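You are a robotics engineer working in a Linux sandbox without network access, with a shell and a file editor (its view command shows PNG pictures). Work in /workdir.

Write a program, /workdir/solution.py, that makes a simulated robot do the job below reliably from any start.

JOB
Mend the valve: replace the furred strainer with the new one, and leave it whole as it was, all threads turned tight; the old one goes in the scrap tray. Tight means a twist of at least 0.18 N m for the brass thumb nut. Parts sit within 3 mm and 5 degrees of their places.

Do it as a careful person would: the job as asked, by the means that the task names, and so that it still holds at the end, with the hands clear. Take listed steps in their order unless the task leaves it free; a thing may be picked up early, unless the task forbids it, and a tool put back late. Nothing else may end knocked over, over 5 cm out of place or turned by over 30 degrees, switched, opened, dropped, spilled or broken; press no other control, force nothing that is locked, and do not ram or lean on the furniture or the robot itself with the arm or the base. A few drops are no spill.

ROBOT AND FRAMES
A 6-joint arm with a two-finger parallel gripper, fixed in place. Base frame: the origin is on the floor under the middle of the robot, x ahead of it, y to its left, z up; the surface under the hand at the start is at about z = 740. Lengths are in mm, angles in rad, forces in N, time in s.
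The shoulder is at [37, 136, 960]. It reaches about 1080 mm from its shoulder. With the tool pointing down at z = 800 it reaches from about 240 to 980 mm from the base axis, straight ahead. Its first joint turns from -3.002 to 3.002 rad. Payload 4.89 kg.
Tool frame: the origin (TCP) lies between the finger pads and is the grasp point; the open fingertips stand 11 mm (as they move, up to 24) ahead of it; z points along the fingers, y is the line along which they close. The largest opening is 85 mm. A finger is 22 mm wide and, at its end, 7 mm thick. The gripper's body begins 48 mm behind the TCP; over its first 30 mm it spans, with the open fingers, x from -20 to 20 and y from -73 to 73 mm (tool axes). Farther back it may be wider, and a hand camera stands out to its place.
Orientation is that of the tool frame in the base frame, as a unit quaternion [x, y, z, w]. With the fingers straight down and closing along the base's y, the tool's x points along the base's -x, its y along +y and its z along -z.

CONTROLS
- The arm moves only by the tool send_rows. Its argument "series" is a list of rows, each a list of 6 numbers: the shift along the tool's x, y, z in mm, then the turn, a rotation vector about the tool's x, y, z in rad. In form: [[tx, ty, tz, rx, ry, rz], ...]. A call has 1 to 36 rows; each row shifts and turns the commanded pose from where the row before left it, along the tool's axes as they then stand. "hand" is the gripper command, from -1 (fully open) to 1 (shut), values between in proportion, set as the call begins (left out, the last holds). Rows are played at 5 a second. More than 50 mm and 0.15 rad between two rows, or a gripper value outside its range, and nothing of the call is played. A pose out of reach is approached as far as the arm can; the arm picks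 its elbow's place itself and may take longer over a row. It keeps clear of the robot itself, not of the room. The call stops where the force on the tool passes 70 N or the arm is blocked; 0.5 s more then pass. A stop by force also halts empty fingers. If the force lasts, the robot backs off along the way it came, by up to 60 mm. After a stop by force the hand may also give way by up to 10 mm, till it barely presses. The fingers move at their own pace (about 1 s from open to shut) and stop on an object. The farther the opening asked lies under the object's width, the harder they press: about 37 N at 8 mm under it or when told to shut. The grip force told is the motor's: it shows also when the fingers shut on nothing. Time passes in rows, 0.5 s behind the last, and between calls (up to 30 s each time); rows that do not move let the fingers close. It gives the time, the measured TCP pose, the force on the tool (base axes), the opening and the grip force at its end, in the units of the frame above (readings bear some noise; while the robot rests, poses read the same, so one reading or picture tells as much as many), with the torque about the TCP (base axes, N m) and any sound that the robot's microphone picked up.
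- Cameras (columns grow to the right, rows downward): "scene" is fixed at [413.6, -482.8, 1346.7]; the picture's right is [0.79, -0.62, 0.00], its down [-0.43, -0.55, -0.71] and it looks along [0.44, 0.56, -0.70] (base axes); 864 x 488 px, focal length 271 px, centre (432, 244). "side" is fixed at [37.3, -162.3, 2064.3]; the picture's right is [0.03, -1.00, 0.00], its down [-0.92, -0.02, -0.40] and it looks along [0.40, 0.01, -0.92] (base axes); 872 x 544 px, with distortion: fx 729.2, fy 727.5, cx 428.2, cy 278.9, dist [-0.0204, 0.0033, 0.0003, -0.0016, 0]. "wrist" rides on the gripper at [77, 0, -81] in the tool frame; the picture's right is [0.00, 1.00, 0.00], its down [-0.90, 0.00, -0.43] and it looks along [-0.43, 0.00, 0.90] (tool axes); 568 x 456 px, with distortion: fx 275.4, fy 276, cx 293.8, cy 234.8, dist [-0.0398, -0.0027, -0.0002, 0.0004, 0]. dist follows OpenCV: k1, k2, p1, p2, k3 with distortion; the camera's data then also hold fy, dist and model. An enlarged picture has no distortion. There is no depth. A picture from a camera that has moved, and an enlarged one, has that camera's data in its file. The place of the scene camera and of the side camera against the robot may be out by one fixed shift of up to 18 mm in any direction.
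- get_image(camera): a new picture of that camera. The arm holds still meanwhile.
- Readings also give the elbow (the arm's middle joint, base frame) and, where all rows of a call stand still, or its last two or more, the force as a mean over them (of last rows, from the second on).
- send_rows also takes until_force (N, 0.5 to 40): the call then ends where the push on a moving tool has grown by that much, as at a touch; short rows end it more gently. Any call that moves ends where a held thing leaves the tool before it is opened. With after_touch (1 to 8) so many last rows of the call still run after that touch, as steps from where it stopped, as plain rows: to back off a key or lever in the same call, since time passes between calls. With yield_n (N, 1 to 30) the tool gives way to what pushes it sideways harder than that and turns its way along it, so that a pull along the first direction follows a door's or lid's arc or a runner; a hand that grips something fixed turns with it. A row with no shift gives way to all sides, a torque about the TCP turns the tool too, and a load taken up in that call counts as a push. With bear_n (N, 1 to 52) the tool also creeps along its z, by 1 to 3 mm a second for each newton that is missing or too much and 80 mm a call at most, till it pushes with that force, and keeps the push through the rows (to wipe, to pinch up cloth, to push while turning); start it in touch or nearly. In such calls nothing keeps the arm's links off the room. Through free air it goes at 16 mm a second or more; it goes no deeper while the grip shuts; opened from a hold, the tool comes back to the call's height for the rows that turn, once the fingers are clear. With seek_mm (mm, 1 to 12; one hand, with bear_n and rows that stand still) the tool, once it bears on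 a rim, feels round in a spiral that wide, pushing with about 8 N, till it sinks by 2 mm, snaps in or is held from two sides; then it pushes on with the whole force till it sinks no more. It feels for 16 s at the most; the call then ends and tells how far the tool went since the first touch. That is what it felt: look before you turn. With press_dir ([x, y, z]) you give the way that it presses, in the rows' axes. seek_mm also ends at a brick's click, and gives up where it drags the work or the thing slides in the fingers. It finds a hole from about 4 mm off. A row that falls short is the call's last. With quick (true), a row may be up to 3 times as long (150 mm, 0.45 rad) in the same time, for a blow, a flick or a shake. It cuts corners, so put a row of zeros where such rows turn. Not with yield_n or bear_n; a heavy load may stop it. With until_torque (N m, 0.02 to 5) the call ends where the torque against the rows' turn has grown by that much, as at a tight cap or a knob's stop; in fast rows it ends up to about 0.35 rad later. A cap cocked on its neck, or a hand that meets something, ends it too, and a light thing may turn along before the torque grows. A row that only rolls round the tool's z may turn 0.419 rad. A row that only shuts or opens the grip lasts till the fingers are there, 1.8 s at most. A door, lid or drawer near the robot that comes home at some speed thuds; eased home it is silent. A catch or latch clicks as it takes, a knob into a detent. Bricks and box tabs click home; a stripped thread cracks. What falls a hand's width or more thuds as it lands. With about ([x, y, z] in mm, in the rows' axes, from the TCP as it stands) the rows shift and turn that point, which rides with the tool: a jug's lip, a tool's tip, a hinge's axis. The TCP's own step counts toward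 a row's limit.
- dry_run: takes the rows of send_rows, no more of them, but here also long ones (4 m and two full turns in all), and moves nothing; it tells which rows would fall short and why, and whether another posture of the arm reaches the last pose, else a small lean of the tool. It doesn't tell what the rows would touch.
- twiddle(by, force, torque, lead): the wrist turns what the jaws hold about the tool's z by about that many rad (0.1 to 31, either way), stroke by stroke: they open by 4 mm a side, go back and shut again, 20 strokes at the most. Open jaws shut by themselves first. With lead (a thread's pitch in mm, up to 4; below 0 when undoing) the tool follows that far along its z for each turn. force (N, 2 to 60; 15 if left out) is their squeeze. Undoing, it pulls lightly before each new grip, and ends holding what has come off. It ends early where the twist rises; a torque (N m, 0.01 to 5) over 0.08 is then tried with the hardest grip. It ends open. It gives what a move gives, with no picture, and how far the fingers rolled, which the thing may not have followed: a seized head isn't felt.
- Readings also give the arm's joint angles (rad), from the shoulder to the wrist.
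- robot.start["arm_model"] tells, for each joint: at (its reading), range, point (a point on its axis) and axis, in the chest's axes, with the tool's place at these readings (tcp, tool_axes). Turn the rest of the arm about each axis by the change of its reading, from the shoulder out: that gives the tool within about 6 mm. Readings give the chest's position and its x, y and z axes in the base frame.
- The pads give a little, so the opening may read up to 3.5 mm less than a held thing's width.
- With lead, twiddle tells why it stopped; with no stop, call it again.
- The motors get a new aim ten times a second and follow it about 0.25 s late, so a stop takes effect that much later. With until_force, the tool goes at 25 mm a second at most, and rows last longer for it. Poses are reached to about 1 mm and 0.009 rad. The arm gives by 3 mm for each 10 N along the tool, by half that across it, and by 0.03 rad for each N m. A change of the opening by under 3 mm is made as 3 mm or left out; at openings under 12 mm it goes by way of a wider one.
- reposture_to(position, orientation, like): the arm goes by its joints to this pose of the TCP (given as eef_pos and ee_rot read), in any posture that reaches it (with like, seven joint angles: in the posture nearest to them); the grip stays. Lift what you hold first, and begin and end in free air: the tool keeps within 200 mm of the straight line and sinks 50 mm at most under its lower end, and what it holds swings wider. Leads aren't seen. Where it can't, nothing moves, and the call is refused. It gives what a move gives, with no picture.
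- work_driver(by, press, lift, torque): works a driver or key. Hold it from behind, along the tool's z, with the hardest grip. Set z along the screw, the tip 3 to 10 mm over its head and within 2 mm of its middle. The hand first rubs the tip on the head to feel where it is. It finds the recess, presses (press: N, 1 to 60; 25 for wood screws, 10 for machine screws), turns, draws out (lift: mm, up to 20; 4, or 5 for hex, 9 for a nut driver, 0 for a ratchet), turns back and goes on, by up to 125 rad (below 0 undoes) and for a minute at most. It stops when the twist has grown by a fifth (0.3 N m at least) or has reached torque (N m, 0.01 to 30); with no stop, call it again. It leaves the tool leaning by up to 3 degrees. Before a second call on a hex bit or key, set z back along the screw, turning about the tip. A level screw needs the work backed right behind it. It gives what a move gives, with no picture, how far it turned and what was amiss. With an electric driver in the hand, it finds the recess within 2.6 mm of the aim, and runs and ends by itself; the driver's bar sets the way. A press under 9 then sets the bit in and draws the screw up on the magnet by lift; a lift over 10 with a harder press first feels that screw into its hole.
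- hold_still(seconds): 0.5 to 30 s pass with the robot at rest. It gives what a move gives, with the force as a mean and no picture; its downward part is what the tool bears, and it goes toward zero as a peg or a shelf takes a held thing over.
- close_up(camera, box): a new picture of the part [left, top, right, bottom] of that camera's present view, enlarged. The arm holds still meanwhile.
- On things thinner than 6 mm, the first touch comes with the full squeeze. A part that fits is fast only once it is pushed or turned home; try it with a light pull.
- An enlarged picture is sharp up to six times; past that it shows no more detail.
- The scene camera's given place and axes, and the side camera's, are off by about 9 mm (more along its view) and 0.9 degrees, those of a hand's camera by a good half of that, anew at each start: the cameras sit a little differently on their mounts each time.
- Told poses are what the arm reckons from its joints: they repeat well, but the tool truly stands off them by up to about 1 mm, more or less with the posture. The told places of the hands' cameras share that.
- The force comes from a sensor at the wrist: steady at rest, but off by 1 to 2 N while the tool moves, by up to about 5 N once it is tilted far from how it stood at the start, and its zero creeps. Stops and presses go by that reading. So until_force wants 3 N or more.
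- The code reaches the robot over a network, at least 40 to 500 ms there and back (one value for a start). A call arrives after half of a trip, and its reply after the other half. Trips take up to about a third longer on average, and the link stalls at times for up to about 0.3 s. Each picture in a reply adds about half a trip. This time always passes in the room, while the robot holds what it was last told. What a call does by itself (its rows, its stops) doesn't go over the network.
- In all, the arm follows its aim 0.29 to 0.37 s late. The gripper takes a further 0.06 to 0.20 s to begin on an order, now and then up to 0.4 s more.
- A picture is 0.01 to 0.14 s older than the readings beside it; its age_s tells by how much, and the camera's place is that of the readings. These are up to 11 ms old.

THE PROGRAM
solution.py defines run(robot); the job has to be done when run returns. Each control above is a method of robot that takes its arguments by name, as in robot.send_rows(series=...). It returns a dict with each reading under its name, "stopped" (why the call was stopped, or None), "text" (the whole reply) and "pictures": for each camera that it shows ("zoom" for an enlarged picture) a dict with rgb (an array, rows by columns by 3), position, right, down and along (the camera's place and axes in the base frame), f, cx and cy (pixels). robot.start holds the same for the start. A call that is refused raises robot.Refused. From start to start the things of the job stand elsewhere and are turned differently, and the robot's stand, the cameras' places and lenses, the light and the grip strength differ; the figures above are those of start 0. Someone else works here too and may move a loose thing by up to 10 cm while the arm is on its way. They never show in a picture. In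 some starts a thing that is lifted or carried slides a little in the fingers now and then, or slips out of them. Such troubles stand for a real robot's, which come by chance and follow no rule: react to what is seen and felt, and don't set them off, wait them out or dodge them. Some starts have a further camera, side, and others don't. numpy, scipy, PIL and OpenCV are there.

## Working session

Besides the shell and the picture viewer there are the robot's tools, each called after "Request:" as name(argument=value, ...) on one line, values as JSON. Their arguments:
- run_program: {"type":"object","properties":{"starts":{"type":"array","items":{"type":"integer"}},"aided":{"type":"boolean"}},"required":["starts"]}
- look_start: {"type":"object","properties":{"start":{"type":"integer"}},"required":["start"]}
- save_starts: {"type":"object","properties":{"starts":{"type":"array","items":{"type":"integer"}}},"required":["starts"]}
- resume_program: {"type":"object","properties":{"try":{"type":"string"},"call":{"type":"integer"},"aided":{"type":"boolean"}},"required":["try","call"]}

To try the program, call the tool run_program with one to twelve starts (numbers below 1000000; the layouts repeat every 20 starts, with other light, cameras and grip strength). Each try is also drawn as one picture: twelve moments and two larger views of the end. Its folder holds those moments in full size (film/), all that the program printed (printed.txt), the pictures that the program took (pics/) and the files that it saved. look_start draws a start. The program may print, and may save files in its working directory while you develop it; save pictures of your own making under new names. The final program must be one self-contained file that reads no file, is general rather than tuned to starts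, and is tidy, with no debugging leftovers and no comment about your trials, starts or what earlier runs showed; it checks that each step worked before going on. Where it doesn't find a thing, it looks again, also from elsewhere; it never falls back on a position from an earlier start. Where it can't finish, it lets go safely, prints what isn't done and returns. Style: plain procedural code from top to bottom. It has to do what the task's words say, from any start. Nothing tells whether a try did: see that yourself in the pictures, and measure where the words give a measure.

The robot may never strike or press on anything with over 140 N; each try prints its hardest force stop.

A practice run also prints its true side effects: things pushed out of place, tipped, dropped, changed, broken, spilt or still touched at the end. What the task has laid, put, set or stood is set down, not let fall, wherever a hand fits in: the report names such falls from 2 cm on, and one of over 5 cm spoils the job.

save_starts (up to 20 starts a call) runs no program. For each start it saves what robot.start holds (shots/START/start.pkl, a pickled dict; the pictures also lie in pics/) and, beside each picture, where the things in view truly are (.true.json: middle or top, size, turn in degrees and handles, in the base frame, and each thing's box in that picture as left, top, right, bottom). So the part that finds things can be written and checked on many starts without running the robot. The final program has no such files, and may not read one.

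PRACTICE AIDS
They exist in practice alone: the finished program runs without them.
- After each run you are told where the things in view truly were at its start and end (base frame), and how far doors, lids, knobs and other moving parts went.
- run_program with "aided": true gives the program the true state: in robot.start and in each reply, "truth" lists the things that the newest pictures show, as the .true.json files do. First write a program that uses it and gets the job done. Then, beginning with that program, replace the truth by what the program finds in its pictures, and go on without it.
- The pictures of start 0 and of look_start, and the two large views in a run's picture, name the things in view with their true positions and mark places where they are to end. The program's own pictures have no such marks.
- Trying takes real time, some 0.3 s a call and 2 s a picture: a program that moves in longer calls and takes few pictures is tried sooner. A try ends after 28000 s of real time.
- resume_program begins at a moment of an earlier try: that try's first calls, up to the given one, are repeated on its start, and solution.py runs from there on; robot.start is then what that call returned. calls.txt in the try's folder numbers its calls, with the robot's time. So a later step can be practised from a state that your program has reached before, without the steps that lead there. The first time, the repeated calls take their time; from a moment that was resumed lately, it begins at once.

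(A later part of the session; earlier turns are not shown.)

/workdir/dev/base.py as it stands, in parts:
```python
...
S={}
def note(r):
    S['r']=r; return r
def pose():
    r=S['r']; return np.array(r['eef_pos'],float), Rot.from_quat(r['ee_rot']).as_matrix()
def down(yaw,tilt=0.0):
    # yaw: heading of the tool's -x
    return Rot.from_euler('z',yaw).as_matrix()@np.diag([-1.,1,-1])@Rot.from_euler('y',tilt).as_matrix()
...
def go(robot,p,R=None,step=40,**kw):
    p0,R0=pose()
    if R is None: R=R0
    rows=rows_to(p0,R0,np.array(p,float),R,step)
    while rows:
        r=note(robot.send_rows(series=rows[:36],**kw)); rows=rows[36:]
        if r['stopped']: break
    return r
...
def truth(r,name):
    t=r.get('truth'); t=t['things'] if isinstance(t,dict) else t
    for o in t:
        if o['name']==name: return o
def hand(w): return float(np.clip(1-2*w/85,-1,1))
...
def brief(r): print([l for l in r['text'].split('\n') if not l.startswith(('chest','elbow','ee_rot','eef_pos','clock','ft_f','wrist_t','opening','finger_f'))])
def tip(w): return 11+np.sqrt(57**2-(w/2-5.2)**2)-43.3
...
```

View /workdir/v/a.jpg

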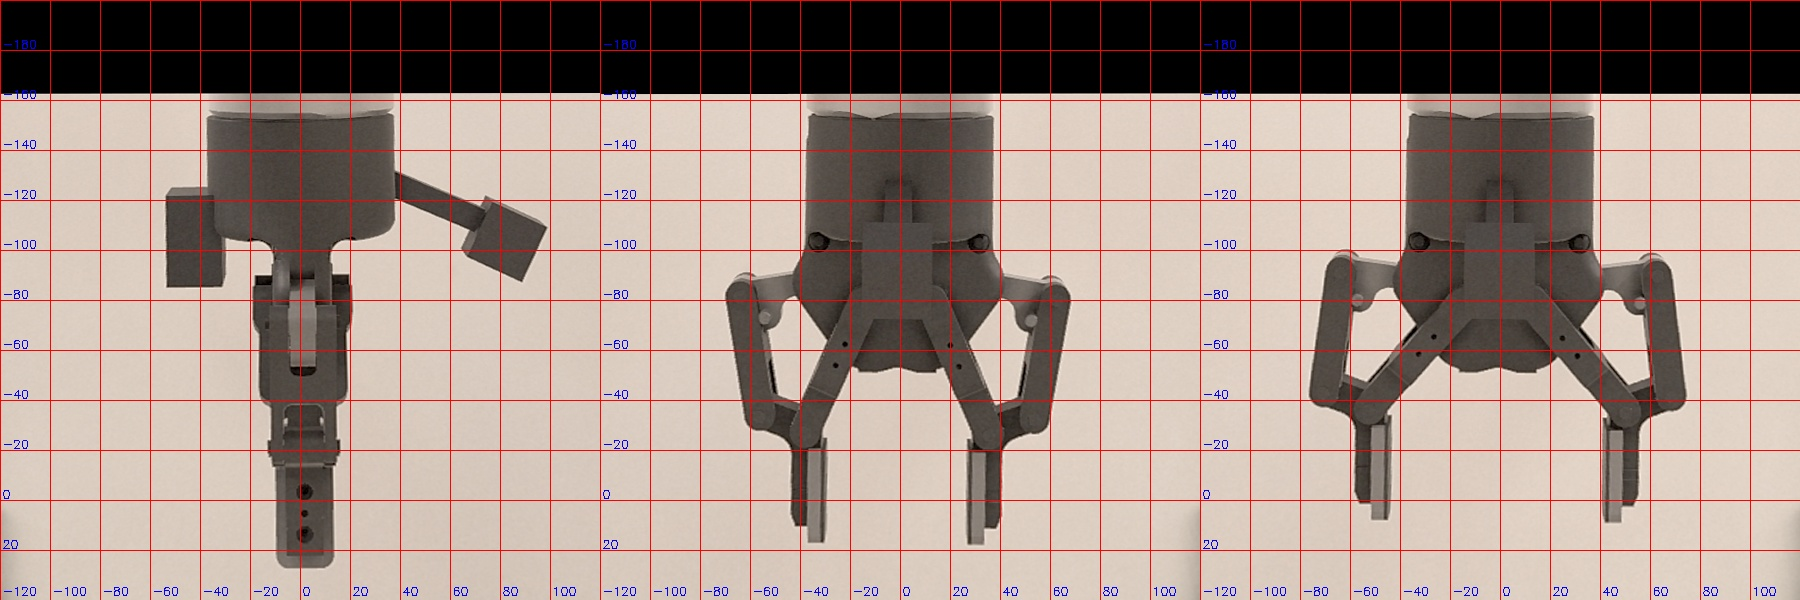

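```bash
cd /workdir; cat dev/base.py > solution.py; cat >> solution.py <<'EOF'
import pickle
T={}; DATA=[]
class Wrap:
    def __init__(s,r): s.r=r; s.n=0; s.start=r.start
    def __getattr__(s,k):
        f=getattr(s.r,k)
        def g(**kw):
            r=f(**kw); s.n+=1
            for o in r.get('truth',[]):
                if 'centre' not in o: continue
                n=o['name']; c=np.array(o['centre'])
                if n==S.get('held') and 'eef_pos' in r:
                    R=Rot.from_quat(r['ee_rot']).as_matrix(); rel=R.T@(c-r['eef_pos'])
                    if S.get('rel') is None: S['rel']=(rel,o['tilt'])
                    elif np.linalg.norm(rel-S['rel'][0])>1.6 or abs(o['tilt']-S['rel'][1])>2:
                        print('SLIP',s.n,r['clock'],n,np.round(S['rel'][0],1),'->',np.round(rel,1),'tilt',o['tilt'],'at',o['centre'],'tcp',r['eef_pos'],r['opening'],r['finger_force'],r['stopped']); S['rel']=(rel,o['tilt'])
                elif n in T and n!=S.get('held') and n!=S.get('work') and np.linalg.norm(c-T[n]['centre'])>4:
                    print('MOVED',s.n,k,r.get('clock'),n,T[n]['centre'],T[n]['yaw'],'->',o['centre'],o['yaw'],o['tilt'],'tcp',r.get('eef_pos'))
                T[n]=o
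            if 'sound' in r['text'] or 'heard' in r['text']: brief(r)
            return r
        return g
def look(robot,tag,box=None):
    q=robot.close_up(camera='wrist',box=box) if box else robot.get_image(camera='wrist')
    p=dict(list(q['pictures'].values())[0]); p['rgb']=cv2.imencode('.png',p['rgb'])[1]
    DATA.append(dict(tag=tag,pic=p,pose=pose(),opening=S['r']['opening'],truth={k:dict(v) for k,v in T.items()}))
NEAR=[174,110,414,302]; HAND=[194,220,394,380]
def grip(robot,n,w):
    r=note(robot.send_rows(series=Z,hand=hand(w-10))); look(robot,'grip '+n,HAND); S['held']=n; S['rel']=None
    r=note(robot.send_rows(series=Z)); return abs(r['opening']-w)<3
def lost(w):
    if S['r']['opening']<w-3:
        print('LOST',S['held']); return True
def release(robot,w):
    S['work']=S['held']; S['held']=None
    note(robot.send_rows(series=Z*3,hand=hand(w+14)))
def job(robot):
    note(robot.start)
    for o in robot.start['truth']:
        if 'centre' in o: T[o['name']]=o
        if o['name']=='scrap tray': tray=np.array(o.get('top',o.get('centre')))[:2]
    v=np.array(T['brass thumb nut']['centre'][:2]); a=np.radians(T['brass thumb nut']['yaw']+90); R=down(a)
    f=np.array([np.cos(a),np.sin(a)]); l=np.array([-f[1],f[0]])
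    for d in (-110,110):
        go(robot,[*(v-f*60+l*d),1120],R); look(robot,'survey')
    for yaw,z,off in ((0,1000,40),(1.6,950,0),(-1.6,950,0),(0,930,0)):
        go(robot,[*(v+l*off),z],down(a+yaw)); look(robot,'cal',[144,100,444,340])
    go(robot,[*v,930],R,hand=hand(45)); go(robot,[*v,906.5],R); S['work']='brass thumb nut'
    for i in range(6):
        r=note(robot.twiddle(by=-15,lead=-1,force=20,torque=0.6))
        if r['stopped']: print(r['stopped'])
        if r['finger_force']>5: break
        p,R1=pose(); go(robot,[*v,906.5+2.4*(i+1)+4],R); go(robot,[*v,906.5+2.4*(i+1)],R)
    spots=[v-f*i+l*j for i in (120,210) for j in (0,90,-90,180,-180)]
    spots=[s for s in spots if np.linalg.norm(s-T['new strainer']['centre'][:2])>80 and np.linalg.norm(s-tray)>140]
    parts=[('brass thumb nut',27,881,1.5),('spray face',52,871,1),('blue bumper ring',59,844,10),('flow disc',36,862,1),('furred strainer',40,844,4)]
    for k,(n,w,seat,up) in enumerate(parts):
        if k:
            go(robot,[*v,930],R,hand=hand(w+20)); look(robot,'stack '+n,NEAR); go(robot,[*v,seat+up+tip(w)],R)
        grip(robot,n,w)
        go(robot,[*v,900+up+tip(w)],step=8); look(robot,'lifted '+n,HAND)
        if lost(w): return
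        if k==4:
            look(robot,'tray'); s=np.array(T['scrap tray']['centre'][:2]) if 'scrap tray' in T else tray
        else: s=spots[k]
        go(robot,[*s,900+up+tip(w)],R); look(robot,'carried '+n)
        if k==4 and 'scrap tray' in T: s=np.array(T['scrap tray']['centre'][:2])
        if lost(w): return
        go(robot,[*s,740+up+tip(w)+14],R); look(robot,'low '+n,HAND)
        if lost(w): return
        r=note(robot.send_rows(series=[[0,0,2,0,0,0]]*12,until_force=4)); release(robot,w)
        go(robot,[*s,800],R); look(robot,'parked '+n,NEAR); go(robot,[*s,935],R)
    go(robot,[*v,930],R); look(robot,'stack none',NEAR)
    for n,w,seat,up in [('new strainer',40,844,4)]+parts[3::-1]:
        S['work']=None
        for i in range(3):
            s=np.array(T[n]['centre'][:2]); p,_=pose(); go(robot,[p[0],p[1],935],R)
            go(robot,[*s,935],R,hand=hand(w+16)); look(robot,'over '+n)
            if np.linalg.norm(s-T[n]['centre'][:2])>3: continue
            Rg=down(a+(2.0 if n=='new strainer' and (s-v)@f>60 and abs((s-v)@l)<45 else 0))
            go(robot,[*s,935],Rg)
            go(robot,[*s,810],Rg); look(robot,'near '+n,NEAR)
            if np.linalg.norm(s-T[n]['centre'][:2])>3: continue
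            go(robot,[*s,740+up+tip(w)],Rg)
            if grip(robot,n,w): break
            print('MISSED',n); release(robot,w)
        go(robot,[*s,902+up+tip(w)],Rg,step=20); look(robot,'lifted '+n,HAND)
        if lost(w): return
        go(robot,[*v,902+up+tip(w)],R); look(robot,'hover '+n,HAND)
        if lost(w): return
        rel=np.array(T[n]['centre'])-pose()[0]; rel[2]=0
        go(robot,np.array([*v,897+up+tip(w)])-rel,R)
        r=note(robot.send_rows(series=[[0,0,2,0,0,0]]*32,until_force=10)); look(robot,'seated '+n,HAND)
        if lost(w): return
        if w!=27 and T[n]['foot_top_z'][0]>seat+2:
            print('seek',n,T[n]); r=note(robot.send_rows(series=Z*10,bear_n=12,seek_mm=4)); look(robot,'seated '+n,HAND)
        if w==27: break
        release(robot,w); go(robot,[*v,930],R); look(robot,'stack '+n,NEAR)
    S['held']=None; S['work']=n
    for i in range(4):
        r=note(robot.twiddle(by=15,lead=1,force=20,torque=0.3))
        if r['stopped']: print(r['stopped']); break
        p,R1=pose(); go(robot,[*v,p[2]+4],R); go(robot,[*v,912.5-2.4*(i+1)],R)
    go(robot,[*v,930]); go(robot,[*v,930],R); look(robot,'stack brass thumb nut',NEAR); print('DONE')
def run(robot):
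    robot=Wrap(robot)
    try:
        job(robot)
        if S.get('held'):
            n=S['held']; note(robot.hold_still(seconds=3)); p,R=pose(); go(robot,[p[0],p[1],1050]); look(robot,'lost '+n); robot.get_image(camera='scene'); robot.get_image(camera='side'); print(T[n])
    finally: pickle.dump(DATA,open('data.pkl','wb'))
EOF
cp solution.py dev/aided.py
```

```text
(no output)
```

Request:
run_program(starts=[0,1,2,4,5,7], aided=true)

```text
start 0: the program ran to its end; ended at 715 s after 259 calls; force stops 0; side effects: none; picture: runs/009_start0/film.png
truly, at the start (base frame, mm): new strainer middle [416.0, 70.0, 749.0], turned 71.0 degrees; blue bumper ring middle [509.0, -90.0, 858.0], turned -90.0 degrees; spray face middle [509.0, -90.0, 876.0], turned -90.0 degrees; brass thumb nut middle [509.0, -90.0, 889.0], turned -90.0 degrees; scrap tray top [488.0, -362.0, 744.0], turned -65.0 degrees
truly, at the end (base frame, mm): new strainer middle [509.0, -90.0, 853.0], turned 71.0 degrees; flow disc middle [299.0, 0.0, 744.0], turned -89.0 degrees; blue bumper ring middle [298.0, -88.0, 754.0], turned -89.0 degrees; spray face middle [509.0, -90.0, 867.0], turned -91.0 degrees; brass thumb nut middle [509.0, -90.0, 889.0], turned 148.0 degrees; furred strainer middle [488.0, -363.0, 753.0], turned -90.0 degrees; scrap tray top [488.0, -362.0, 744.0], turned -65.0 degrees; scrap tray middle [488.0, -362.0, 752.0], turned -65.0 degrees; leaflet middle [864.0, -134.0, 873.0], turned -110.0 degrees
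 102 send_rows 345.1 orange wash jet [604.0, -705.0, 757.0] -90.0 -> [504.0, -755.0, 757.0] -90.0 0 tcp [487.9, -362.2, 799.8]
MOVED 102 send_rows 345.1 black end plug [654.0, -705.0, 756.0] -90.0 -> [554.0, -755.0, 756.0] -90.0 0 tcp [487.9, -362.2, 799.8]
MOVED 102 send_rows 345.1 blue wash jet [554.0, -705.0, 757.0] -90.0 -> [604.0, -755.0, 757.0] -90.0 0 tcp [487.9, -362.2, 799.8]
MOVED 102 send_rows 345.1 blue wash jet [604.0, -755.0, 757.0] -90.0 -> [654.0, -755.0, 757.0] -90.0 0 tcp [487.9, -362.2, 799.8]
MOVED 103 close_up None blue wash jet [654.0, -755.0, 757.0] -90.0 -> [504.0, -705.0, 757.0] -90.0 0 tcp None
MOVED 103 close_up None blue wash jet [504.0, -705.0, 757.0] -90.0 -> [554.0, -705.0, 757.0] -90.0 0 tcp None
MOVED 103 close_up None orange wash jet [504.0, -755.0, 757.0] -90.0 -> [604.0, -705.0, 757.0] -90.0 0 tcp None
MOVED 103 close_up None black end plug [554.0, -755.0, 756.0] -90.0 -> [654.0, -705.0, 756.0] -90.0 0 tcp None
MOVED 103 close_up None orange wash jet [604.0, -705.0, 757.0] -90.0 -> [504.0, -755.0, 757.0] -90.0 0 tcp None
MOVED 103 close_up None black end plug [654.0, -705.0, 756.0] -90.0 -> [554.0, -755.0, 756.0] -90.0 0 tcp None
MOVED 103 close_up None blue wash jet [554.0, -705.0, 757.0] -90.0 -> [604.0, -755.0, 757.0] -90.0 0 tcp None
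MOVED 103 close_up None blue wash jet [604.0, -755.0, 757.0] -90.0 -> [654.0, -755.0, 757.0] -90.0 0 tcp None
MOVED 104 send_rows 347.4 blue wash jet [654.0, -755.0, 757.0] -90.0 -> [504.0, -705.0, 757.0] -90.0 0 tcp [488.6, -362.5, 935.2]
MOVED 104 send_rows 347.4 blue wash jet [504.0, -705.0, 757.0] -90.0 -> [554.0, -705.0, 757.0] -90.0 0 tcp [488.6, -362.5, 935.2]
MOVED 104 send_rows 347.4 orange wash jet [504.0, -755.0, 757.0] -90.0 -> [604.0, -705.0, 757.0] -90.0 0 tcp [488.6, -362.5, 935.2]
MOVED 104 send_rows 347.4 black end plug [554.0, -755.0, 756.0] -90.0 -> [654.0, -705.0, 756.0] -90.0 0 tcp [488.6, -362.5, 935.2]
MOVED 104 send_rows 347.4 orange wash jet [604.0, -705.0, 757.0] -90.0 -> [504.0, -755.0, 757.0] -90.0 0 tcp [488.6, -362.5, 935.2]
MOVED 104 send_rows 347.4 black end plug [654.0, -705.0, 756.0] -90.0 -> [554.0, -755.0, 756.0] -90.0 0 tcp [488.6, -362.5, 935.2]
MOVED 104 send_rows 347.4 blue wash jet [554.0, -705.0, 757.0] -90.0 -> [604.0, -755.0, 757.0] -90.0 0 tcp [488.6, -362.5, 935.2]
MISSED flow disc
MISSED flow disc
MISSED flow disc
MISSED blue bumper ring
MISSED blue bumper ring
MISSED blue bumper ring
the twist at the wrist rose to the torque asked for
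DONE

start 1: the program ran to its end; ended at 662 s after 216 calls; force stops 0; side effects: none; picture: runs/009_start1/film.png
truly, at the start (base frame, mm): new strainer middle [456.0, 163.0, 749.0], turned -52.0 degrees; blue bumper ring middle [559.0, 110.0, 858.0], turned -90.0 degrees; spray face middle [559.0, 110.0, 876.0], turned -90.0 degrees; brass thumb nut middle [559.0, 110.0, 889.0], turned -90.0 degrees; scrap tray top [694.0, -103.0, 744.0], turned -125.0 degrees
truly, at the end (base frame, mm): new strainer middle [559.0, 110.0, 853.0], turned -51.0 degrees; blue bumper ring middle [559.0, 110.0, 858.0], turned -89.0 degrees; spray face middle [559.0, 111.0, 876.0], turned -90.0 degrees; brass thumb nut middle [559.0, 110.0, 889.0], turned -105.0 degrees; furred strainer middle [694.0, -103.0, 753.0], turned -90.0 degrees; scrap tray top [694.0, -103.0, 744.0], turned -125.0 degrees; scrap tray middle [694.0, -103.0, 752.0], turned -125.0 degrees; leaflet middle [931.0, -1.0, 873.0], turned -81.0 degrees
it has come off its thread and is still held
the twist at the wrist rose to the torque asked for
DONE

start 2: the program ran to its end; ended at 838 s after 224 calls; force stops 0; side effects: none; picture: runs/009_start2/film.png
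truly, at the start (base frame, mm): new strainer middle [854.0, 79.0, 749.0], turned -37.0 degrees; blue bumper ring middle [709.0, 60.0, 858.0], turned -90.0 degrees; spray face middle [709.0, 60.0, 876.0], turned -90.0 degrees; brass thumb nut middle [709.0, 60.0, 889.0], turned -90.0 degrees; scrap tray top [617.0, -201.0, 744.0], turned -74.0 degrees
truly, at the end (base frame, mm): new strainer middle [709.0, 60.0, 853.0], turned -152.0 degrees; blue bumper ring middle [710.0, 60.0, 858.0], turned -84.0 degrees; spray face middle [709.0, 60.0, 876.0], turned -90.0 degrees; brass thumb nut middle [709.0, 60.0, 889.0], turned -173.0 degrees; furred strainer middle [616.0, -200.0, 753.0], turned -90.0 degrees; scrap tray top [617.0, -201.0, 744.0], turned -74.0 degrees; scrap tray middle [617.0, -201.0, 752.0], turned -74.0 degrees; leaflet middle [1024.0, 151.0, 873.0], turned -89.0 degrees
d plug [854.0, -555.0, 756.0] -90.0 -> [754.0, -605.0, 756.0] -90.0 0 tcp [616.8, -200.2, 771.3]
MOVED 112 send_rows 551.1 blue wash jet [754.0, -555.0, 757.0] -90.0 -> [804.0, -605.0, 757.0] -90.0 0 tcp [616.8, -200.2, 771.3]
MOVED 113 send_rows 552.9 blue wash jet [804.0, -605.0, 757.0] -90.0 -> [704.0, -555.0, 757.0] -90.0 0 tcp [617.2, -202.2, 800.0]
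MOVED 113 send_rows 552.9 blue wash jet [704.0, -555.0, 757.0] -90.0 -> [754.0, -555.0, 757.0] -90.0 0 tcp [617.2, -202.2, 800.0]
MOVED 113 send_rows 552.9 orange wash jet [704.0, -605.0, 757.0] -90.0 -> [804.0, -555.0, 757.0] -90.0 0 tcp [617.2, -202.2, 800.0]
MOVED 113 send_rows 552.9 orange wash jet [804.0, -555.0, 757.0] -90.0 -> [704.0, -605.0, 757.0] -90.0 0 tcp [617.2, -202.2, 800.0]
MOVED 113 send_rows 552.9 black end plug [754.0, -605.0, 756.0] -90.0 -> [854.0, -555.0, 756.0] -90.0 0 tcp [617.2, -202.2, 800.0]
MOVED 113 send_rows 552.9 black end plug [854.0, -555.0, 756.0] -90.0 -> [754.0, -605.0, 756.0] -90.0 0 tcp [617.2, -202.2, 800.0]
MOVED 113 send_rows 552.9 blue wash jet [754.0, -555.0, 757.0] -90.0 -> [804.0, -605.0, 757.0] -90.0 0 tcp [617.2, -202.2, 800.0]
MOVED 114 close_up None blue wash jet [804.0, -605.0, 757.0] -90.0 -> [704.0, -555.0, 757.0] -90.0 0 tcp None
MOVED 114 close_up None blue wash jet [704.0, -555.0, 757.0] -90.0 -> [754.0, -555.0, 757.0] -90.0 0 tcp None
MOVED 114 close_up None orange wash jet [704.0, -605.0, 757.0] -90.0 -> [804.0, -555.0, 757.0] -90.0 0 tcp None
MOVED 114 close_up None orange wash jet [804.0, -555.0, 757.0] -90.0 -> [704.0, -605.0, 757.0] -90.0 0 tcp None
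MOVED 114 close_up None black end plug [754.0, -605.0, 756.0] -90.0 -> [854.0, -555.0, 756.0] -90.0 0 tcp None
MOVED 114 close_up None black end plug [854.0, -555.0, 756.0] -90.0 -> [754.0, -605.0, 756.0] -90.0 0 tcp None
MOVED 114 close_up None blue wash jet [754.0, -555.0, 757.0] -90.0 -> [804.0, -605.0, 757.0] -90.0 0 tcp None
MOVED 115 send_rows 554.6 blue wash jet [804.0, -605.0, 757.0] -90.0 -> [704.0, -555.0, 757.0] -90.0 0 tcp [617.8, -199.7, 934.0]
MOVED 115 send_rows 554.6 blue wash jet [704.0, -555.0, 757.0] -90.0 -> [754.0, -555.0, 757.0] -90.0 0 tcp [617.8, -199.7, 934.0]
MOVED 115 send_rows 554.6 orange wash jet [704.0, -605.0, 757.0] -90.0 -> [804.0, -555.0, 757.0] -90.0 0 tcp [617.8, -199.7, 934.0]
MOVED 115 send_rows 554.6 orange wash jet [804.0, -555.0, 757.0] -90.0 -> [704.0, -605.0, 757.0] -90.0 0 tcp [617.8, -199.7, 934.0]
the twist at the wrist rose to the torque asked for
DONE

start 4: the program ran to its end; ended at 847 s after 224 calls; force stops 0; side effects: none; picture: runs/009_start4/film.png
truly, at the start (base frame, mm): new strainer middle [688.0, 110.0, 749.0], turned -171.0 degrees; blue bumper ring middle [659.0, -40.0, 858.0], turned -90.0 degrees; spray face middle [659.0, -40.0, 876.0], turned -90.0 degrees; brass thumb nut middle [659.0, -40.0, 889.0], turned -90.0 degrees; scrap tray top [685.0, -222.0, 744.0], turned -111.0 degrees
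truly, at the end (base frame, mm): new strainer middle [659.0, -40.0, 853.0], turned -171.0 degrees; blue bumper ring middle [660.0, -40.0, 858.0], turned -90.0 degrees; spray face middle [659.0, -40.0, 876.0], turned -90.0 degrees; brass thumb nut middle [659.0, -40.0, 889.0], turned -93.0 degrees; furred strainer middle [685.0, -222.0, 753.0], turned -90.0 degrees; scrap tray top [685.0, -222.0, 744.0], turned -111.0 degrees; scrap tray middle [685.0, -222.0, 752.0], turned -111.0 degrees; leaflet middle [914.0, -171.0, 873.0], turned -101.0 degrees
it turns too hard, or the strokes slip, at about 0.48 N m
it turns too hard, or the strokes slip, at about 0.49 N m
SLIP 38 473.6 brass thumb nut [ 0.3 -0.1 26.3] -> [-2.5  0.4 25.7] tilt 28 at [541.0, -39.0, 899.0] tcp [538.6, -39.3, 924.7] 26.9 27.0 None
MOVED 109 send_rows 554.0 blue wash jet [704.0, -655.0, 757.0] -90.0 -> [654.0, -655.0, 757.0] -90.0 0 tcp [685.2, -221.9, 780.4]
MOVED 110 close_up None blue wash jet [654.0, -655.0, 757.0] -90.0 -> [704.0, -655.0, 757.0] -90.0 0 tcp None
MOVED 110 close_up None blue wash jet [704.0, -655.0, 757.0] -90.0 -> [654.0, -655.0, 757.0] -90.0 0 tcp None
MOVED 111 send_rows 556.3 blue wash jet [654.0, -655.0, 757.0] -90.0 -> [704.0, -655.0, 757.0] -90.0 0 tcp [685.3, -222.2, 771.3]
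MOVED 111 send_rows 556.3 blue wash jet [704.0, -655.0, 757.0] -90.0 -> [654.0, -655.0, 757.0] -90.0 0 tcp [685.3, -222.2, 771.3]
MOVED 112 send_rows 558.1 blue wash jet [654.0, -655.0, 757.0] -90.0 -> [704.0, -655.0, 757.0] -90.0 0 tcp [685.3, -222.2, 771.3]
MOVED 112 send_rows 558.1 blue wash jet [704.0, -655.0, 757.0] -90.0 -> [654.0, -655.0, 757.0] -90.0 0 tcp [685.3, -222.2, 771.3]
MOVED 113 send_rows 559.1 blue wash jet [654.0, -655.0, 757.0] -90.0 -> [704.0, -655.0, 757.0] -90.0 0 tcp [684.8, -221.7, 799.7]
MOVED 113 send_rows 559.1 blue wash jet [704.0, -655.0, 757.0] -90.0 -> [654.0, -655.0, 757.0] -90.0 0 tcp [684.8, -221.7, 799.7]
MOVED 114 close_up None blue wash jet [654.0, -655.0, 757.0] -90.0 -> [704.0, -655.0, 757.0] -90.0 0 tcp None
MOVED 114 close_up None blue wash jet [704.0, -655.0, 757.0] -90.0 -> [654.0, -655.0, 757.0] -90.0 0 tcp None
the twist at the wrist rose to the torque asked for
DONE

start 5: the program ran to its end; ended at 342 s after 89 calls; force stops 0; side effects: none; picture: runs/009_start5/film.png
truly, at the start (base frame, mm): new strainer middle [568.0, 179.0, 749.0], turned 135.0 degrees; blue bumper ring middle [659.0, 10.0, 858.0], turned -90.0 degrees; spray face middle [659.0, 10.0, 876.0], turned -90.0 degrees; brass thumb nut middle [659.0, 10.0, 889.0], turned -90.0 degrees; scrap tray top [667.0, -193.0, 744.0], turned -61.0 degrees
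truly, at the end (base frame, mm): new strainer middle [568.0, 179.0, 749.0], turned 135.0 degrees; flow disc middle [450.0, 11.0, 744.0], turned -121.0 degrees; blue bumper ring middle [539.0, -80.0, 754.0], turned -90.0 degrees; spray face middle [538.0, 99.0, 745.0], turned -90.0 degrees; brass thumb nut middle [539.0, 11.0, 747.0], turned -34.0 degrees; furred strainer middle [659.0, 10.0, 853.0], turned -90.0 degrees; scrap tray top [667.0, -193.0, 744.0], turned -61.0 degrees; scrap tray middle [667.0, -193.0, 752.0], turned -61.0 degrees
it has come off its thread and is still held
SLIP 83 334.3 flow disc [ 0.  -0.1 20.1] -> [-1.2  1.4 85. ] tilt 0 at [450.0, 11.0, 744.0] tcp [449.1, 9.8, 829.0] 26.0 0.1 stopped in row 3: the held thing left the tool; the commanded pose is now the measured one
['joint angles: [-0.325, 0.072, 0.0, 2.423, 2.491, 1.574, -0.319]', "joints allow a turn about the tool's z of: [3.316, -2.618]", 'heard: thud', 'stopped in row 3: the held thing left the tool; the commanded pose is now the measured one']
LOST flow disc
SLIP 86 340.5 flow disc [-1.2  1.4 85. ] -> [ -1.9   1.6 306.1] tilt 0 at [450.0, 11.0, 744.0] tcp [448.7, 10.0, 1050.1] 26.0 0.1 None
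{'name': 'flow disc', 'centre': [450.0, 11.0, 744.0], 'size': [36.0, 36.0, 9.0], 'yaw': -121.0, 'tilt': 0, 'foot_top_z': [740.0, 749.0]}

start 7: the program ran to its end; ended at 696 s after 222 calls; force stops 0; side effects: none; picture: runs/009_start7/film.png
truly, at the start (base frame, mm): new strainer middle [524.0, 68.0, 749.0], turned -110.0 degrees; blue bumper ring middle [509.0, -40.0, 858.0], turned -90.0 degrees; spray face middle [509.0, -40.0, 876.0], turned -90.0 degrees; brass thumb nut middle [509.0, -40.0, 889.0], turned -90.0 degrees; scrap tray top [505.0, -242.0, 744.0], turned -105.0 degrees; leaflet middle [832.0, 0.0, 873.0], turned -79.0 degrees
truly, at the end (base frame, mm): new strainer middle [509.0, -40.0, 853.0], turned -119.0 degrees; blue bumper ring middle [509.0, -40.0, 858.0], turned -90.0 degrees; spray face middle [509.0, -40.0, 876.0], turned -91.0 degrees; brass thumb nut middle [509.0, -40.0, 889.0], turned -115.0 degrees; furred strainer middle [504.0, -241.0, 753.0], turned -90.0 degrees; scrap tray top [505.0, -242.0, 744.0], turned -105.0 degrees; scrap tray middle [505.0, -242.0, 752.0], turned -105.0 degrees; leaflet middle [832.0, 0.0, 873.0], turned -79.0 degrees
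it has come off its thread and is still held
MOVED 99 send_rows 393.2 blue wash jet [504.0, -655.0, 757.0] -90.0 -> [554.0, -655.0, 757.0] -90.0 0 tcp [504.7, -243.3, 926.6]
MOVED 100 get_image None blue wash jet [554.0, -655.0, 757.0] -90.0 -> [504.0, -655.0, 757.0] -90.0 0 tcp None
MOVED 100 get_image None blue wash jet [504.0, -655.0, 757.0] -90.0 -> [554.0, -655.0, 757.0] -90.0 0 tcp None
MOVED 101 send_rows 395.1 blue wash jet [554.0, -655.0, 757.0] -90.0 -> [504.0, -655.0, 757.0] -90.0 0 tcp [504.4, -241.3, 780.9]
MOVED 101 send_rows 395.1 blue wash jet [504.0, -655.0, 757.0] -90.0 -> [554.0, -655.0, 757.0] -90.0 0 tcp [504.4, -241.3, 780.9]
MOVED 102 close_up None blue wash jet [554.0, -655.0, 757.0] -90.0 -> [504.0, -655.0, 757.0] -90.0 0 tcp None
MOVED 102 close_up None blue wash jet [504.0, -655.0, 757.0] -90.0 -> [554.0, -655.0, 757.0] -90.0 0 tcp None
MOVED 103 send_rows 397.4 blue wash jet [554.0, -655.0, 757.0] -90.0 -> [504.0, -655.0, 757.0] -90.0 0 tcp [504.2, -241.3, 771.2]
MOVED 103 send_rows 397.4 blue wash jet [504.0, -655.0, 757.0] -90.0 -> [554.0, -655.0, 757.0] -90.0 0 tcp [504.2, -241.3, 771.2]
MOVED 104 send_rows 399.3 blue wash jet [554.0, -655.0, 757.0] -90.0 -> [504.0, -655.0, 757.0] -90.0 0 tcp [504.2, -241.3, 771.2]
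MOVED 104 send_rows 399.3 blue wash jet [504.0, -655.0, 757.0] -90.0 -> [554.0, -655.0, 757.0] -90.0 0 tcp [504.2, -241.3, 771.2]
MOVED 105 send_rows 400.4 blue wash jet [554.0, -655.0, 757.0] -90.0 -> [504.0, -655.0, 757.0] -90.0 0 tcp [505.3, -241.7, 799.8]
MOVED 105 send_rows 400.4 blue wash jet [504.0, -655.0, 757.0] -90.0 -> [554.0, -655.0, 757.0] -90.0 0 tcp [505.3, -241.7, 799.8]
MOVED 106 close_up None blue wash jet [554.0, -655.0, 757.0] -90.0 -> [504.0, -655.0, 757.0] -90.0 0 tcp None
MOVED 106 close_up None blue wash jet [504.0, -655.0, 757.0] -90.0 -> [554.0, -655.0, 757.0] -90.0 0 tcp None
MOVED 107 send_rows 402.2 blue wash jet [554.0, -655.0, 757.0] -90.0 -> [504.0, -655.0, 757.0] -90.0 0 tcp [504.5, -242.7, 935.5]
MOVED 114 send_rows 410.0 new strainer [524.0, 68.0, 749.0] -110.0 -> [584.0, 50.0, 749.0] -119.0 0 tcp [523.9, 68.2, 810.1]
MOVED 115 close_up None new strainer [584.0, 50.0, 749.0] -119.0 -> [591.0, 48.0, 749.0] -119.0 0 tcp None
the twist at the wrist rose to the torque asked for
DONE
```

```bash
cd /workdir; for d in runs/009_*; do echo $d; grep -v -E "wash jet|end plug" $d/printed.txt | cut -c1-220; done; python3 - <<EOF
import pickle
D=pickle.load(open('runs/009_start0/data.pkl','rb'))
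for d in D:
    if 'disc' in d['tag']: print(d['tag'],d['pose'][0],d['pose'][1][:,2].round(3),d['opening'],d['truth']['flow disc']['centre'])
EOF
ls runs/009_start0/pics | tail -3
```

```text
runs/009_start0
it has come off its thread and is still held
MISSED flow disc
MISSED flow disc
MISSED flow disc
MISSED blue bumper ring
MISSED blue bumper ring
MISSED blue bumper ring
the twist at the wrist rose to the torque asked for
DONE
runs/009_start1
it has come off its thread and is still held
the twist at the wrist rose to the torque asked for
DONE
runs/009_start2
SLIP 38 473.7 brass thumb nut [-0.6 -0.2 26.5] -> [-3.9 -0.4 26.9] tilt 29 at [593.0, 59.0, 897.0] tcp [589.1, 59.4, 923.9] 25.9 38.2 None
the twist at the wrist rose to the torque asked for
DONE
runs/009_start4
it turns too hard, or the strokes slip, at about 0.48 N m
it turns too hard, or the strokes slip, at about 0.49 N m
SLIP 38 473.6 brass thumb nut [ 0.3 -0.1 26.3] -> [-2.5  0.4 25.7] tilt 28 at [541.0, -39.0, 899.0] tcp [538.6, -39.3, 924.7] 26.9 27.0 None
the twist at the wrist rose to the torque asked for
DONE
runs/009_start5
it has come off its thread and is still held
SLIP 83 334.3 flow disc [ 0.  -0.1 20.1] -> [-1.2  1.4 85. ] tilt 0 at [450.0, 11.0, 744.0] tcp [449.1, 9.8, 829.0] 26.0 0.1 stopped in row 3: the held thing left the tool; the commanded pose is now the measured one
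['joint angles: [-0.325, 0.072, 0.0, 2.423, 2.491, 1.574, -0.319]', "joints allow a turn about the tool's z of: [3.316, -2.618]", 'heard: thud', 'stopped in row 3: the held thing left the tool; the commanded pose is now 
LOST flow disc
SLIP 86 340.5 flow disc [-1.2  1.4 85. ] -> [ -1.9   1.6 306.1] tilt 0 at [450.0, 11.0, 744.0] tcp [448.7, 10.0, 1050.1] 26.0 0.1 None
{'name': 'flow disc', 'centre': [450.0, 11.0, 744.0], 'size': [36.0, 36.0, 9.0], 'yaw': -121.0, 'tilt': 0, 'foot_top_z': [740.0, 749.0]}
runs/009_start7
it has come off its thread and is still held
MOVED 114 send_rows 410.0 new strainer [524.0, 68.0, 749.0] -110.0 -> [584.0, 50.0, 749.0] -119.0 0 tcp [523.9, 68.2, 810.1]
MOVED 115 close_up None new strainer [584.0, 50.0, 749.0] -119.0 -> [591.0, 48.0, 749.0] -119.0 0 tcp None
the twist at the wrist rose to the torque asked for
DONE
stack flow disc [509.3 -90.6 930.8] [-0.002  0.002 -1.   ] 55.9 [509.0, -90.0, 866.0]
grip flow disc [508.8 -90.4 886.3] [ 0.002  0.004 -1.   ] 35.9 [509.0, -91.0, 867.0]
lifted flow disc [508.9 -89.6 923.9] [ 0.002  0.004 -1.   ] 35.9 [509.0, -90.0, 904.0]
carried flow disc [2.996e+02 7.000e-01 9.234e+02] [ 0.006 -0.006 -1.   ] 35.9 [300.0, 0.0, 904.0]
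low flow disc [298.8   1.1 836.1] [ 0.  0. -1.] 35.9 [299.0, 1.0, 816.0]
parked flow disc [299.    1.3 835.1] [ 0.  0. -1.] 50.0 [299.0, 0.0, 744.0]
over flow disc [299.    1.  935.1] [ 0.004 -0.    -1.   ] 51.3 [299.0, 0.0, 744.0]
near flow disc [2.987e+02 1.000e-01 8.351e+02] [-0.002  0.002 -1.   ] 51.3 [299.0, 0.0, 744.0]
grip flow disc [2.987e+02 1.000e-01 8.351e+02] [-0.002 -0.    -1.   ] 26.5 [299.0, 0.0, 744.0]
over flow disc [ 2.989e+02 -2.000e-01  9.355e+02] [-0.004  0.004 -1.   ] 53.2 [299.0, 0.0, 744.0]
near flow disc [299.3   0.  835.2] [ 0.  0. -1.] 53.2 [299.0, 0.0, 744.0]
grip flow disc [299.2   0.  835.2] [ 0.002  0.    -1.   ] 26.5 [299.0, 0.0, 744.0]
over flow disc [ 2.995e+02 -3.000e-01  9.349e+02] [-0.004  0.006 -1.   ] 53.2 [299.0, 0.0, 744.0]
near flow disc [2.992e+02 7.000e-01 8.362e+02] [ 0.  0. -1.] 53.2 [299.0, 0.0, 744.0]
grip flow disc [2.992e+02 6.000e-01 8.362e+02] [ 0.002  0.    -1.   ] 26.5 [299.0, 0.0, 744.0]
lifted flow disc [ 2.989e+02 -3.000e-01  9.264e+02] [ 0.     0.002 -1.   ] 50.5 [299.0, 0.0, 744.0]
hover flow disc [509.  -90.  926.6] [-0.002  0.002 -1.   ] 50.5 [299.0, 0.0, 744.0]
seated flow disc [ 719.2 -179.2  857.7] [ 0.004 -0.006 -1.   ] 50.5 [299.0, 0.0, 744.0]
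stack flow disc [508.7 -90.2 930.6] [ 0.006  0.    -1.   ] 50.5 [299.0, 0.0, 744.0]
271_zoom.png
284_zoom.json
284_zoom.png
```

```bash
cd /workdir; sed -n 14,40p runs/009_start4/calls.txt | tr '\n' ';'; cat dev/base.py > solution.py; cat >> solution.py <<'EOF'
def run(robot):
    note(robot.start)
    o=truth(robot.get_image(camera='wrist'),'brass thumb nut'); v=np.array(o['centre'][:2]); R=down(0)
    for i in range(12):
        r=note(robot.twiddle(by=-7.5,lead=-1,force=20,torque=0.6)); o=truth(r,'brass thumb nut')
        print(r['clock'],r['eef_pos'],r['fingers rolled'],r['strokes'],r['opening'],r['stopped'],o['centre'],o['yaw'],o['tilt'],o['foot_top_z'])
        if r['finger_force']>5: break
        p,R1=pose(); go(robot,[*v,906.5+1.2*(i+1)+4],R); go(robot,[*v,906.5+1.2*(i+1)],R)
EOF
```

```text
14 20.8 s send_rows;15 88.4 s twiddle;16 92.6 s send_rows;17 93.6 s send_rows;18 161.9 s twiddle;19 166.1 s send_rows;20 167.1 s send_rows;21 240.8 s twiddle;22 241.8 s send_rows;23 242.7 s send_rows;24 310.9 s twiddle;25 315.1 s send_rows;26 316.1 s send_rows;27 386.1 s twiddle;28 390.3 s send_rows;29 391.3 s send_rows;30 466.0 s twiddle;31 467.1 s send_rows;32 468.1 s send_rows;33 469.6 s send_rows;34 469.8 s close_up;35 470.9 s send_rows;36 471.9 s send_rows;37 472.1 s close_up;38 473.6 s send_rows;39 473.7 s get_image;40 475.4 s send_rows;
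```

Request:
resume_program(try="009_start4", call=14, aided=true)

```text
start 4: the program ran to its end; ended at 242 s after 17 calls; force stops 0; side effects: valve nut is still touched; picture: runs/010_start4/film.png
truly, at the start (base frame, mm): new strainer middle [688.0, 110.0, 749.0], turned -171.0 degrees; blue bumper ring middle [659.0, -40.0, 858.0], turned -90.0 degrees; spray face middle [659.0, -40.0, 876.0], turned -90.0 degrees; brass thumb nut middle [659.0, -40.0, 889.0], turned -90.0 degrees; scrap tray top [685.0, -222.0, 744.0], turned -111.0 degrees
truly, at the end (base frame, mm): new strainer middle [688.0, 110.0, 749.0], turned -171.0 degrees; blue bumper ring middle [659.0, -40.0, 858.0], turned -90.0 degrees; spray face middle [659.0, -40.0, 876.0], turned -90.0 degrees; brass thumb nut middle [659.0, -40.0, 900.0], turned 25.0 degrees; scrap tray top [685.0, -222.0, 744.0], turned -111.0 degrees; scrap tray middle [685.0, -222.0, 752.0], turned -111.0 degrees; leaflet middle [914.0, -171.0, 873.0], turned -101.0 degrees
59.9 [659.0, -39.0, 908.6] -7.505 4 40.8 None [659.0, -40.0, 890.0] -20.0 0 [882.0, 897.0]
102.2 [659.0, -39.9, 909.7] -7.505 4 39.6 None [659.0, -40.0, 891.0] 50.0 0 [884.0, 899.0]
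144.6 [659.2, -39.2, 910.2] -7.505 4 40.5 None [659.0, -40.0, 892.0] 117.0 0 [885.0, 900.0]
186.8 [658.6, -40.6, 911.7] -7.505 4 39.6 None [659.0, -40.0, 893.0] -174.0 0 [886.0, 901.0]
229.2 [658.8, -39.7, 912.6] -7.505 4 40.5 None [659.0, -40.0, 895.0] -104.0 0 [887.0, 902.0]
241.5 [658.8, -39.9, 917.9] -2.269 2 26.0 it has come off its thread and is still held [659.0, -40.0, 900.0] 25.0 0 [892.0, 907.0]
```

Request:
resume_program(try="009_start2", call=14, aided=true)

```text
start 2: the program ran to its end; ended at 246 s after 17 calls; force stops 0; side effects: valve nut is still touched; picture: runs/011_start2/film.png
truly, at the start (base frame, mm): new strainer middle [854.0, 79.0, 749.0], turned -37.0 degrees; blue bumper ring middle [709.0, 60.0, 858.0], turned -90.0 degrees; spray face middle [709.0, 60.0, 876.0], turned -90.0 degrees; brass thumb nut middle [709.0, 60.0, 889.0], turned -90.0 degrees; scrap tray top [617.0, -201.0, 744.0], turned -74.0 degrees
truly, at the end (base frame, mm): new strainer middle [854.0, 79.0, 749.0], turned -37.0 degrees; blue bumper ring middle [709.0, 60.0, 858.0], turned -90.0 degrees; spray face middle [709.0, 60.0, 876.0], turned -90.0 degrees; brass thumb nut middle [709.0, 60.0, 899.0], turned 41.0 degrees; scrap tray top [617.0, -201.0, 744.0], turned -74.0 degrees; scrap tray middle [617.0, -201.0, 752.0], turned -74.0 degrees; leaflet middle [1024.0, 151.0, 873.0], turned -89.0 degrees
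62.1 [708.6, 60.1, 907.8] -7.505 4 40.9 None [709.0, 60.0, 890.0] -21.0 0 [882.0, 897.0]
104.7 [708.6, 60.3, 909.0] -7.505 4 40.2 None [709.0, 60.0, 891.0] 51.0 0 [884.0, 899.0]
147.6 [708.7, 60.1, 909.7] -7.505 4 40.2 None [709.0, 60.0, 892.0] 120.0 0 [885.0, 900.0]
190.2 [708.7, 60.3, 911.5] -7.505 4 40.9 None [709.0, 60.0, 893.0] -170.0 0 [886.0, 901.0]
233.2 [708.7, 60.8, 912.5] -7.505 4 40.2 None [709.0, 60.0, 895.0] -99.0 0 [887.0, 902.0]
245.6 [708.7, 60.4, 917.2] -2.443 2 26.2 it has come off its thread and is still held [709.0, 60.0, 899.0] 41.0 0 [892.0, 907.0]
```

```bash
cd /workdir; cat dev/base.py > solution.py; cat >> solution.py <<'EOF'
def run(robot):
    note(robot.start)
    o=truth(robot.get_image(camera='wrist'),'brass thumb nut'); v=np.array(o['centre'][:2]); R=down(0); print(o)
    for i in range(2,5):
        r=note(robot.twiddle(by=-15,lead=-1,force=20,torque=0.6)); o=truth(r,'brass thumb nut')
        print(r['clock'],r['eef_pos'],r['ee_rot'],r['fingers rolled'],r['strokes'],r['opening'],r['stopped'],o['centre'],o['yaw'],o['tilt'],o['foot_top_z'])
        if r['finger_force']>5: break
        p,R1=pose(); go(robot,[*v,906.5+2.4*(i+1)+4],R); go(robot,[*v,906.5+2.4*(i+1)],R)
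EOF
```

```text
(no output)
```

Request:
resume_program(try="009_start4", call=20, aided=true)

```text
start 4: the program ran to its end; ended at 219 s after 2 calls; force stops 0; side effects: valve nut is still touched; picture: runs/012_start4/film.png
truly, at the start (base frame, mm): new strainer middle [688.0, 110.0, 749.0], turned -171.0 degrees; blue bumper ring middle [659.0, -40.0, 858.0], turned -90.0 degrees; spray face middle [659.0, -40.0, 876.0], turned -90.0 degrees; brass thumb nut middle [659.0, -40.0, 889.0], turned -90.0 degrees; scrap tray top [685.0, -222.0, 744.0], turned -111.0 degrees
truly, at the end (base frame, mm): new strainer middle [688.0, 110.0, 749.0], turned -171.0 degrees; blue bumper ring middle [659.0, -40.0, 858.0], turned -90.0 degrees; spray face middle [659.0, -40.0, 876.0], turned -90.0 degrees; brass thumb nut middle [659.0, -40.0, 899.0], turned 120.0 degrees; scrap tray top [685.0, -222.0, 744.0], turned -111.0 degrees; scrap tray middle [685.0, -222.0, 752.0], turned -111.0 degrees; leaflet middle [914.0, -171.0, 873.0], turned -101.0 degrees
{'name': 'brass thumb nut', 'centre': [659.0, -40.0, 893.0], 'size': [27.0, 27.0, 15.0], 'yaw': 172.0, 'tilt': 0, 'foot_top_z': [886.0, 901.0]}
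218.7 [658.0, -39.2, 917.7] [0.906, -0.423, -0.001, 0.002] -11.694 5 26.4 it has come off its thread and is still held [659.0, -40.0, 899.0] 120.0 1 [892.0, 907.0]
```

```bash
cd /workdir; cat dev/base.py > solution.py; cat >> solution.py <<'EOF'
def run(robot):
    note(robot.start)
    o=truth(robot.get_image(camera='wrist'),'brass thumb nut'); v=np.array(o['centre'][:2])+[0.4,0.3]; R=down(0)
    def rep(tag,r):
        o=truth(r,'brass thumb nut'); print(tag,r['clock'],r['eef_pos'],r['ft_force'],r['wrist_torque'][2],r['opening'],r['finger_force'],(r['stopped'] or '')[:40],o['centre'],o['yaw'],o['tilt'],o['foot_top_z'][0],[l for l in r['text'].split('\n') if 'heard' in l])
    z=906.5; th=4.0; n=12
    for i in range(14):
        go(robot,[*v,z+3],down(-th/2),hand=hand(38)); go(robot,[*v,z],down(-th/2))
        r=note(robot.send_rows(series=Z,hand=1))
        r=note(robot.send_rows(series=[[0,0,-th/n/6.283,0,0,-th/n]]*n)); rep('roll',r); z+=th/6.283
        if i>6:
            r=note(robot.send_rows(series=[[0,0,-2,0,0,0]]*5,until_force=8)); rep('  pull',r)
            if not r['stopped']: break
        note(robot.send_rows(series=Z,hand=hand(38))); go(robot,[*v,z+3],down(0))
    go(robot,[*v,925],down(0)); r=go(robot,[*v,921],down(th/2)); rep('hov',r)
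    r=note(robot.send_rows(series=[[0,0,1.5,0,0,0]]*10,until_force=8)); rep('down',r); z=r['eef_pos'][2]
    for i in range(14):
        if i:
            go(robot,[*v,z+3],down(th/2),hand=hand(38)); go(robot,[*v,z],down(th/2))
            r=note(robot.send_rows(series=Z,hand=1))
        r=note(robot.send_rows(series=[[0,0,th/24/6.283,0,0,th/24]]*24,until_torque=0.15)); rep('roll',r); z-=th/6.283
        if r['stopped']: break
        if i==0:
            r=note(robot.send_rows(series=[[0,0,-2,0,0,0]]*3,until_force=6)); rep('  pull',r)
        note(robot.send_rows(series=Z,hand=hand(38))); go(robot,[*v,z+3],down(0))
    note(robot.send_rows(series=Z,hand=hand(38))); go(robot,[*v,z+3],down(0)); go(robot,[*v,z+0.5],down(1.5)); note(robot.send_rows(series=Z,hand=1))
    for i in range(14):
        r=note(robot.send_rows(series=[[0,0,0,0,0,0.03]]*3)); rep('tight',r)
EOF
```

```text
(no output)
```

Request:
resume_program(try="009_start4", call=14, aided=true)

```text
start 4: the program ran to its end; ended at 366 s after 139 calls; force stops 0; side effects: valve nut is still touched; picture: runs/013_start4/film.png
truly, at the start (base frame, mm): new strainer middle [688.0, 110.0, 749.0], turned -171.0 degrees; blue bumper ring middle [659.0, -40.0, 858.0], turned -90.0 degrees; spray face middle [659.0, -40.0, 876.0], turned -90.0 degrees; brass thumb nut middle [659.0, -40.0, 889.0], turned -90.0 degrees; scrap tray top [685.0, -222.0, 744.0], turned -111.0 degrees
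truly, at the end (base frame, mm): new strainer middle [688.0, 110.0, 749.0], turned -171.0 degrees; blue bumper ring middle [659.0, -40.0, 858.0], turned -91.0 degrees; spray face middle [659.0, -40.0, 876.0], turned -93.0 degrees; brass thumb nut middle [659.0, -40.0, 888.0], turned -39.0 degrees; scrap tray top [685.0, -222.0, 744.0], turned -111.0 degrees; scrap tray middle [685.0, -222.0, 752.0], turned -111.0 degrees; leaflet middle [914.0, -171.0, 873.0], turned -101.0 degrees
0] 172.0 0 887.0 []
roll 201.3 [659.3, -39.0, 911.5] [-1.5, 2.7, 0.6] 0.05 26.9 30.8  [659.0, -40.0, 893.0] -57.0 0 886.0 []
roll 219.2 [659.0, -39.6, 910.6] [-0.9, -0.2, 0.4] 0.04 26.4 30.8  [659.0, -40.0, 893.0] 76.0 0 885.0 []
roll 236.9 [659.0, -39.5, 910.3] [-2.7, -1.6, 1.0] 0.06 26.4 31.4  [659.0, -40.0, 892.0] -153.0 0 885.0 []
roll 253.8 [659.2, -38.9, 909.4] [-1.5, 3.0, 0.4] 0.03 26.9 30.9  [659.0, -40.0, 891.0] -23.0 0 884.0 []
roll 270.9 [659.2, -39.4, 908.8] [2.7, 1.9, 0.2] 0.06 26.0 30.2  [659.0, -40.0, 891.0] 108.0 0 883.0 []
roll 288.0 [659.1, -39.5, 908.0] [-3.5, -1.2, 1.1] 0.05 26.9 30.7  [659.0, -40.0, 890.0] -121.0 0 883.0 []
roll 305.0 [658.9, -39.8, 907.7] [0.0, -0.1, 0.6] 0.01 26.9 30.9  [659.0, -40.0, 890.0] 10.0 0 882.0 []
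roll 322.0 [658.9, -39.7, 906.6] [-3.6, -2.0, 0.7] 0.04 26.0 30.4  [659.0, -40.0, 889.0] 141.0 0 881.0 []
roll 338.3 [658.4, -39.8, 906.4] [-0.4, -0.2, 0.5] -0.11 26.9 30.5 stopped in row 14: the torque grew by th [659.0, -40.0, 889.0] 14.0 0 881.0 []
tight 346.7 [659.1, -39.6, 906.4] [-3.6, -1.7, 1.3] 0.15 26.4 30.8  [659.0, -40.0, 889.0] 10.0 0 881.0 []
tight 348.1 [659.1, -39.6, 906.4] [-4.0, -1.2, 1.1] 0.22 26.4 30.7  [659.0, -40.0, 889.0] 5.0 0 881.0 []
tight 349.6 [659.1, -39.6, 906.4] [-3.9, -1.2, 1.2] 0.21 26.4 31.0  [659.0, -40.0, 889.0] -1.0 0 881.0 []
tight 350.9 [659.1, -39.6, 906.3] [-4.2, -1.3, 0.9] 0.24 26.4 30.9  [659.0, -40.0, 889.0] -5.0 0 881.0 []
tight 352.4 [659.1, -39.6, 906.3] [-3.7, -1.3, 0.6] 0.26 26.4 31.2  [659.0, -40.0, 889.0] -11.0 0 881.0 []
tight 353.8 [659.1, -39.6, 906.3] [-3.0, -1.8, 0.8] 0.27 26.4 30.8  [659.0, -40.0, 889.0] -16.0 0 881.0 []
tight 355.1 [659.1, -39.7, 906.3] [-3.3, -1.7, 0.6] 0.31 26.4 30.7  [659.0, -40.0, 889.0] -21.0 0 881.0 []
tight 356.5 [659.2, -39.7, 906.3] [-3.9, -2.0, 0.6] 0.38 26.4 31.3  [659.0, -40.0, 889.0] -25.0 0 881.0 []
tight 357.9 [659.2, -39.7, 906.3] [-3.4, -2.3, 0.3] 0.35 26.4 31.2  [659.0, -40.0, 889.0] -30.0 0 881.0 []
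tight 360.2 [659.2, -39.7, 906.3] [0.8, 0.0, -1.2] 0.17 26.4 30.6  [659.0, -40.0, 889.0] -36.0 0 881.0 []
tight 361.6 [659.3, -39.6, 906.2] [0.4, -0.3, -3.9] 0.3 26.9 30.9  [659.0, -40.0, 888.0] -38.0 0 881.0 []
tight 363.0 [659.4, -39.6, 906.2] [0.2, -0.4, -3.8] 0.28 26.9 31.3  [659.0, -40.0, 888.0] -38.0 0 881.0 []
tight 364.4 [659.7, -39.5, 906.3] [-0.1, 0.1, -3.3] 0.25 26.9 31.1  [659.0, -40.0, 888.0] -39.0 0 881.0 []
tight 365.8 [659.9, -39.6, 906.3] [0.0, -0.2, -3.7] 0.17 26.9 30.6  [659.0, -40.0, 888.0] -39.0 0 881.0 []
```

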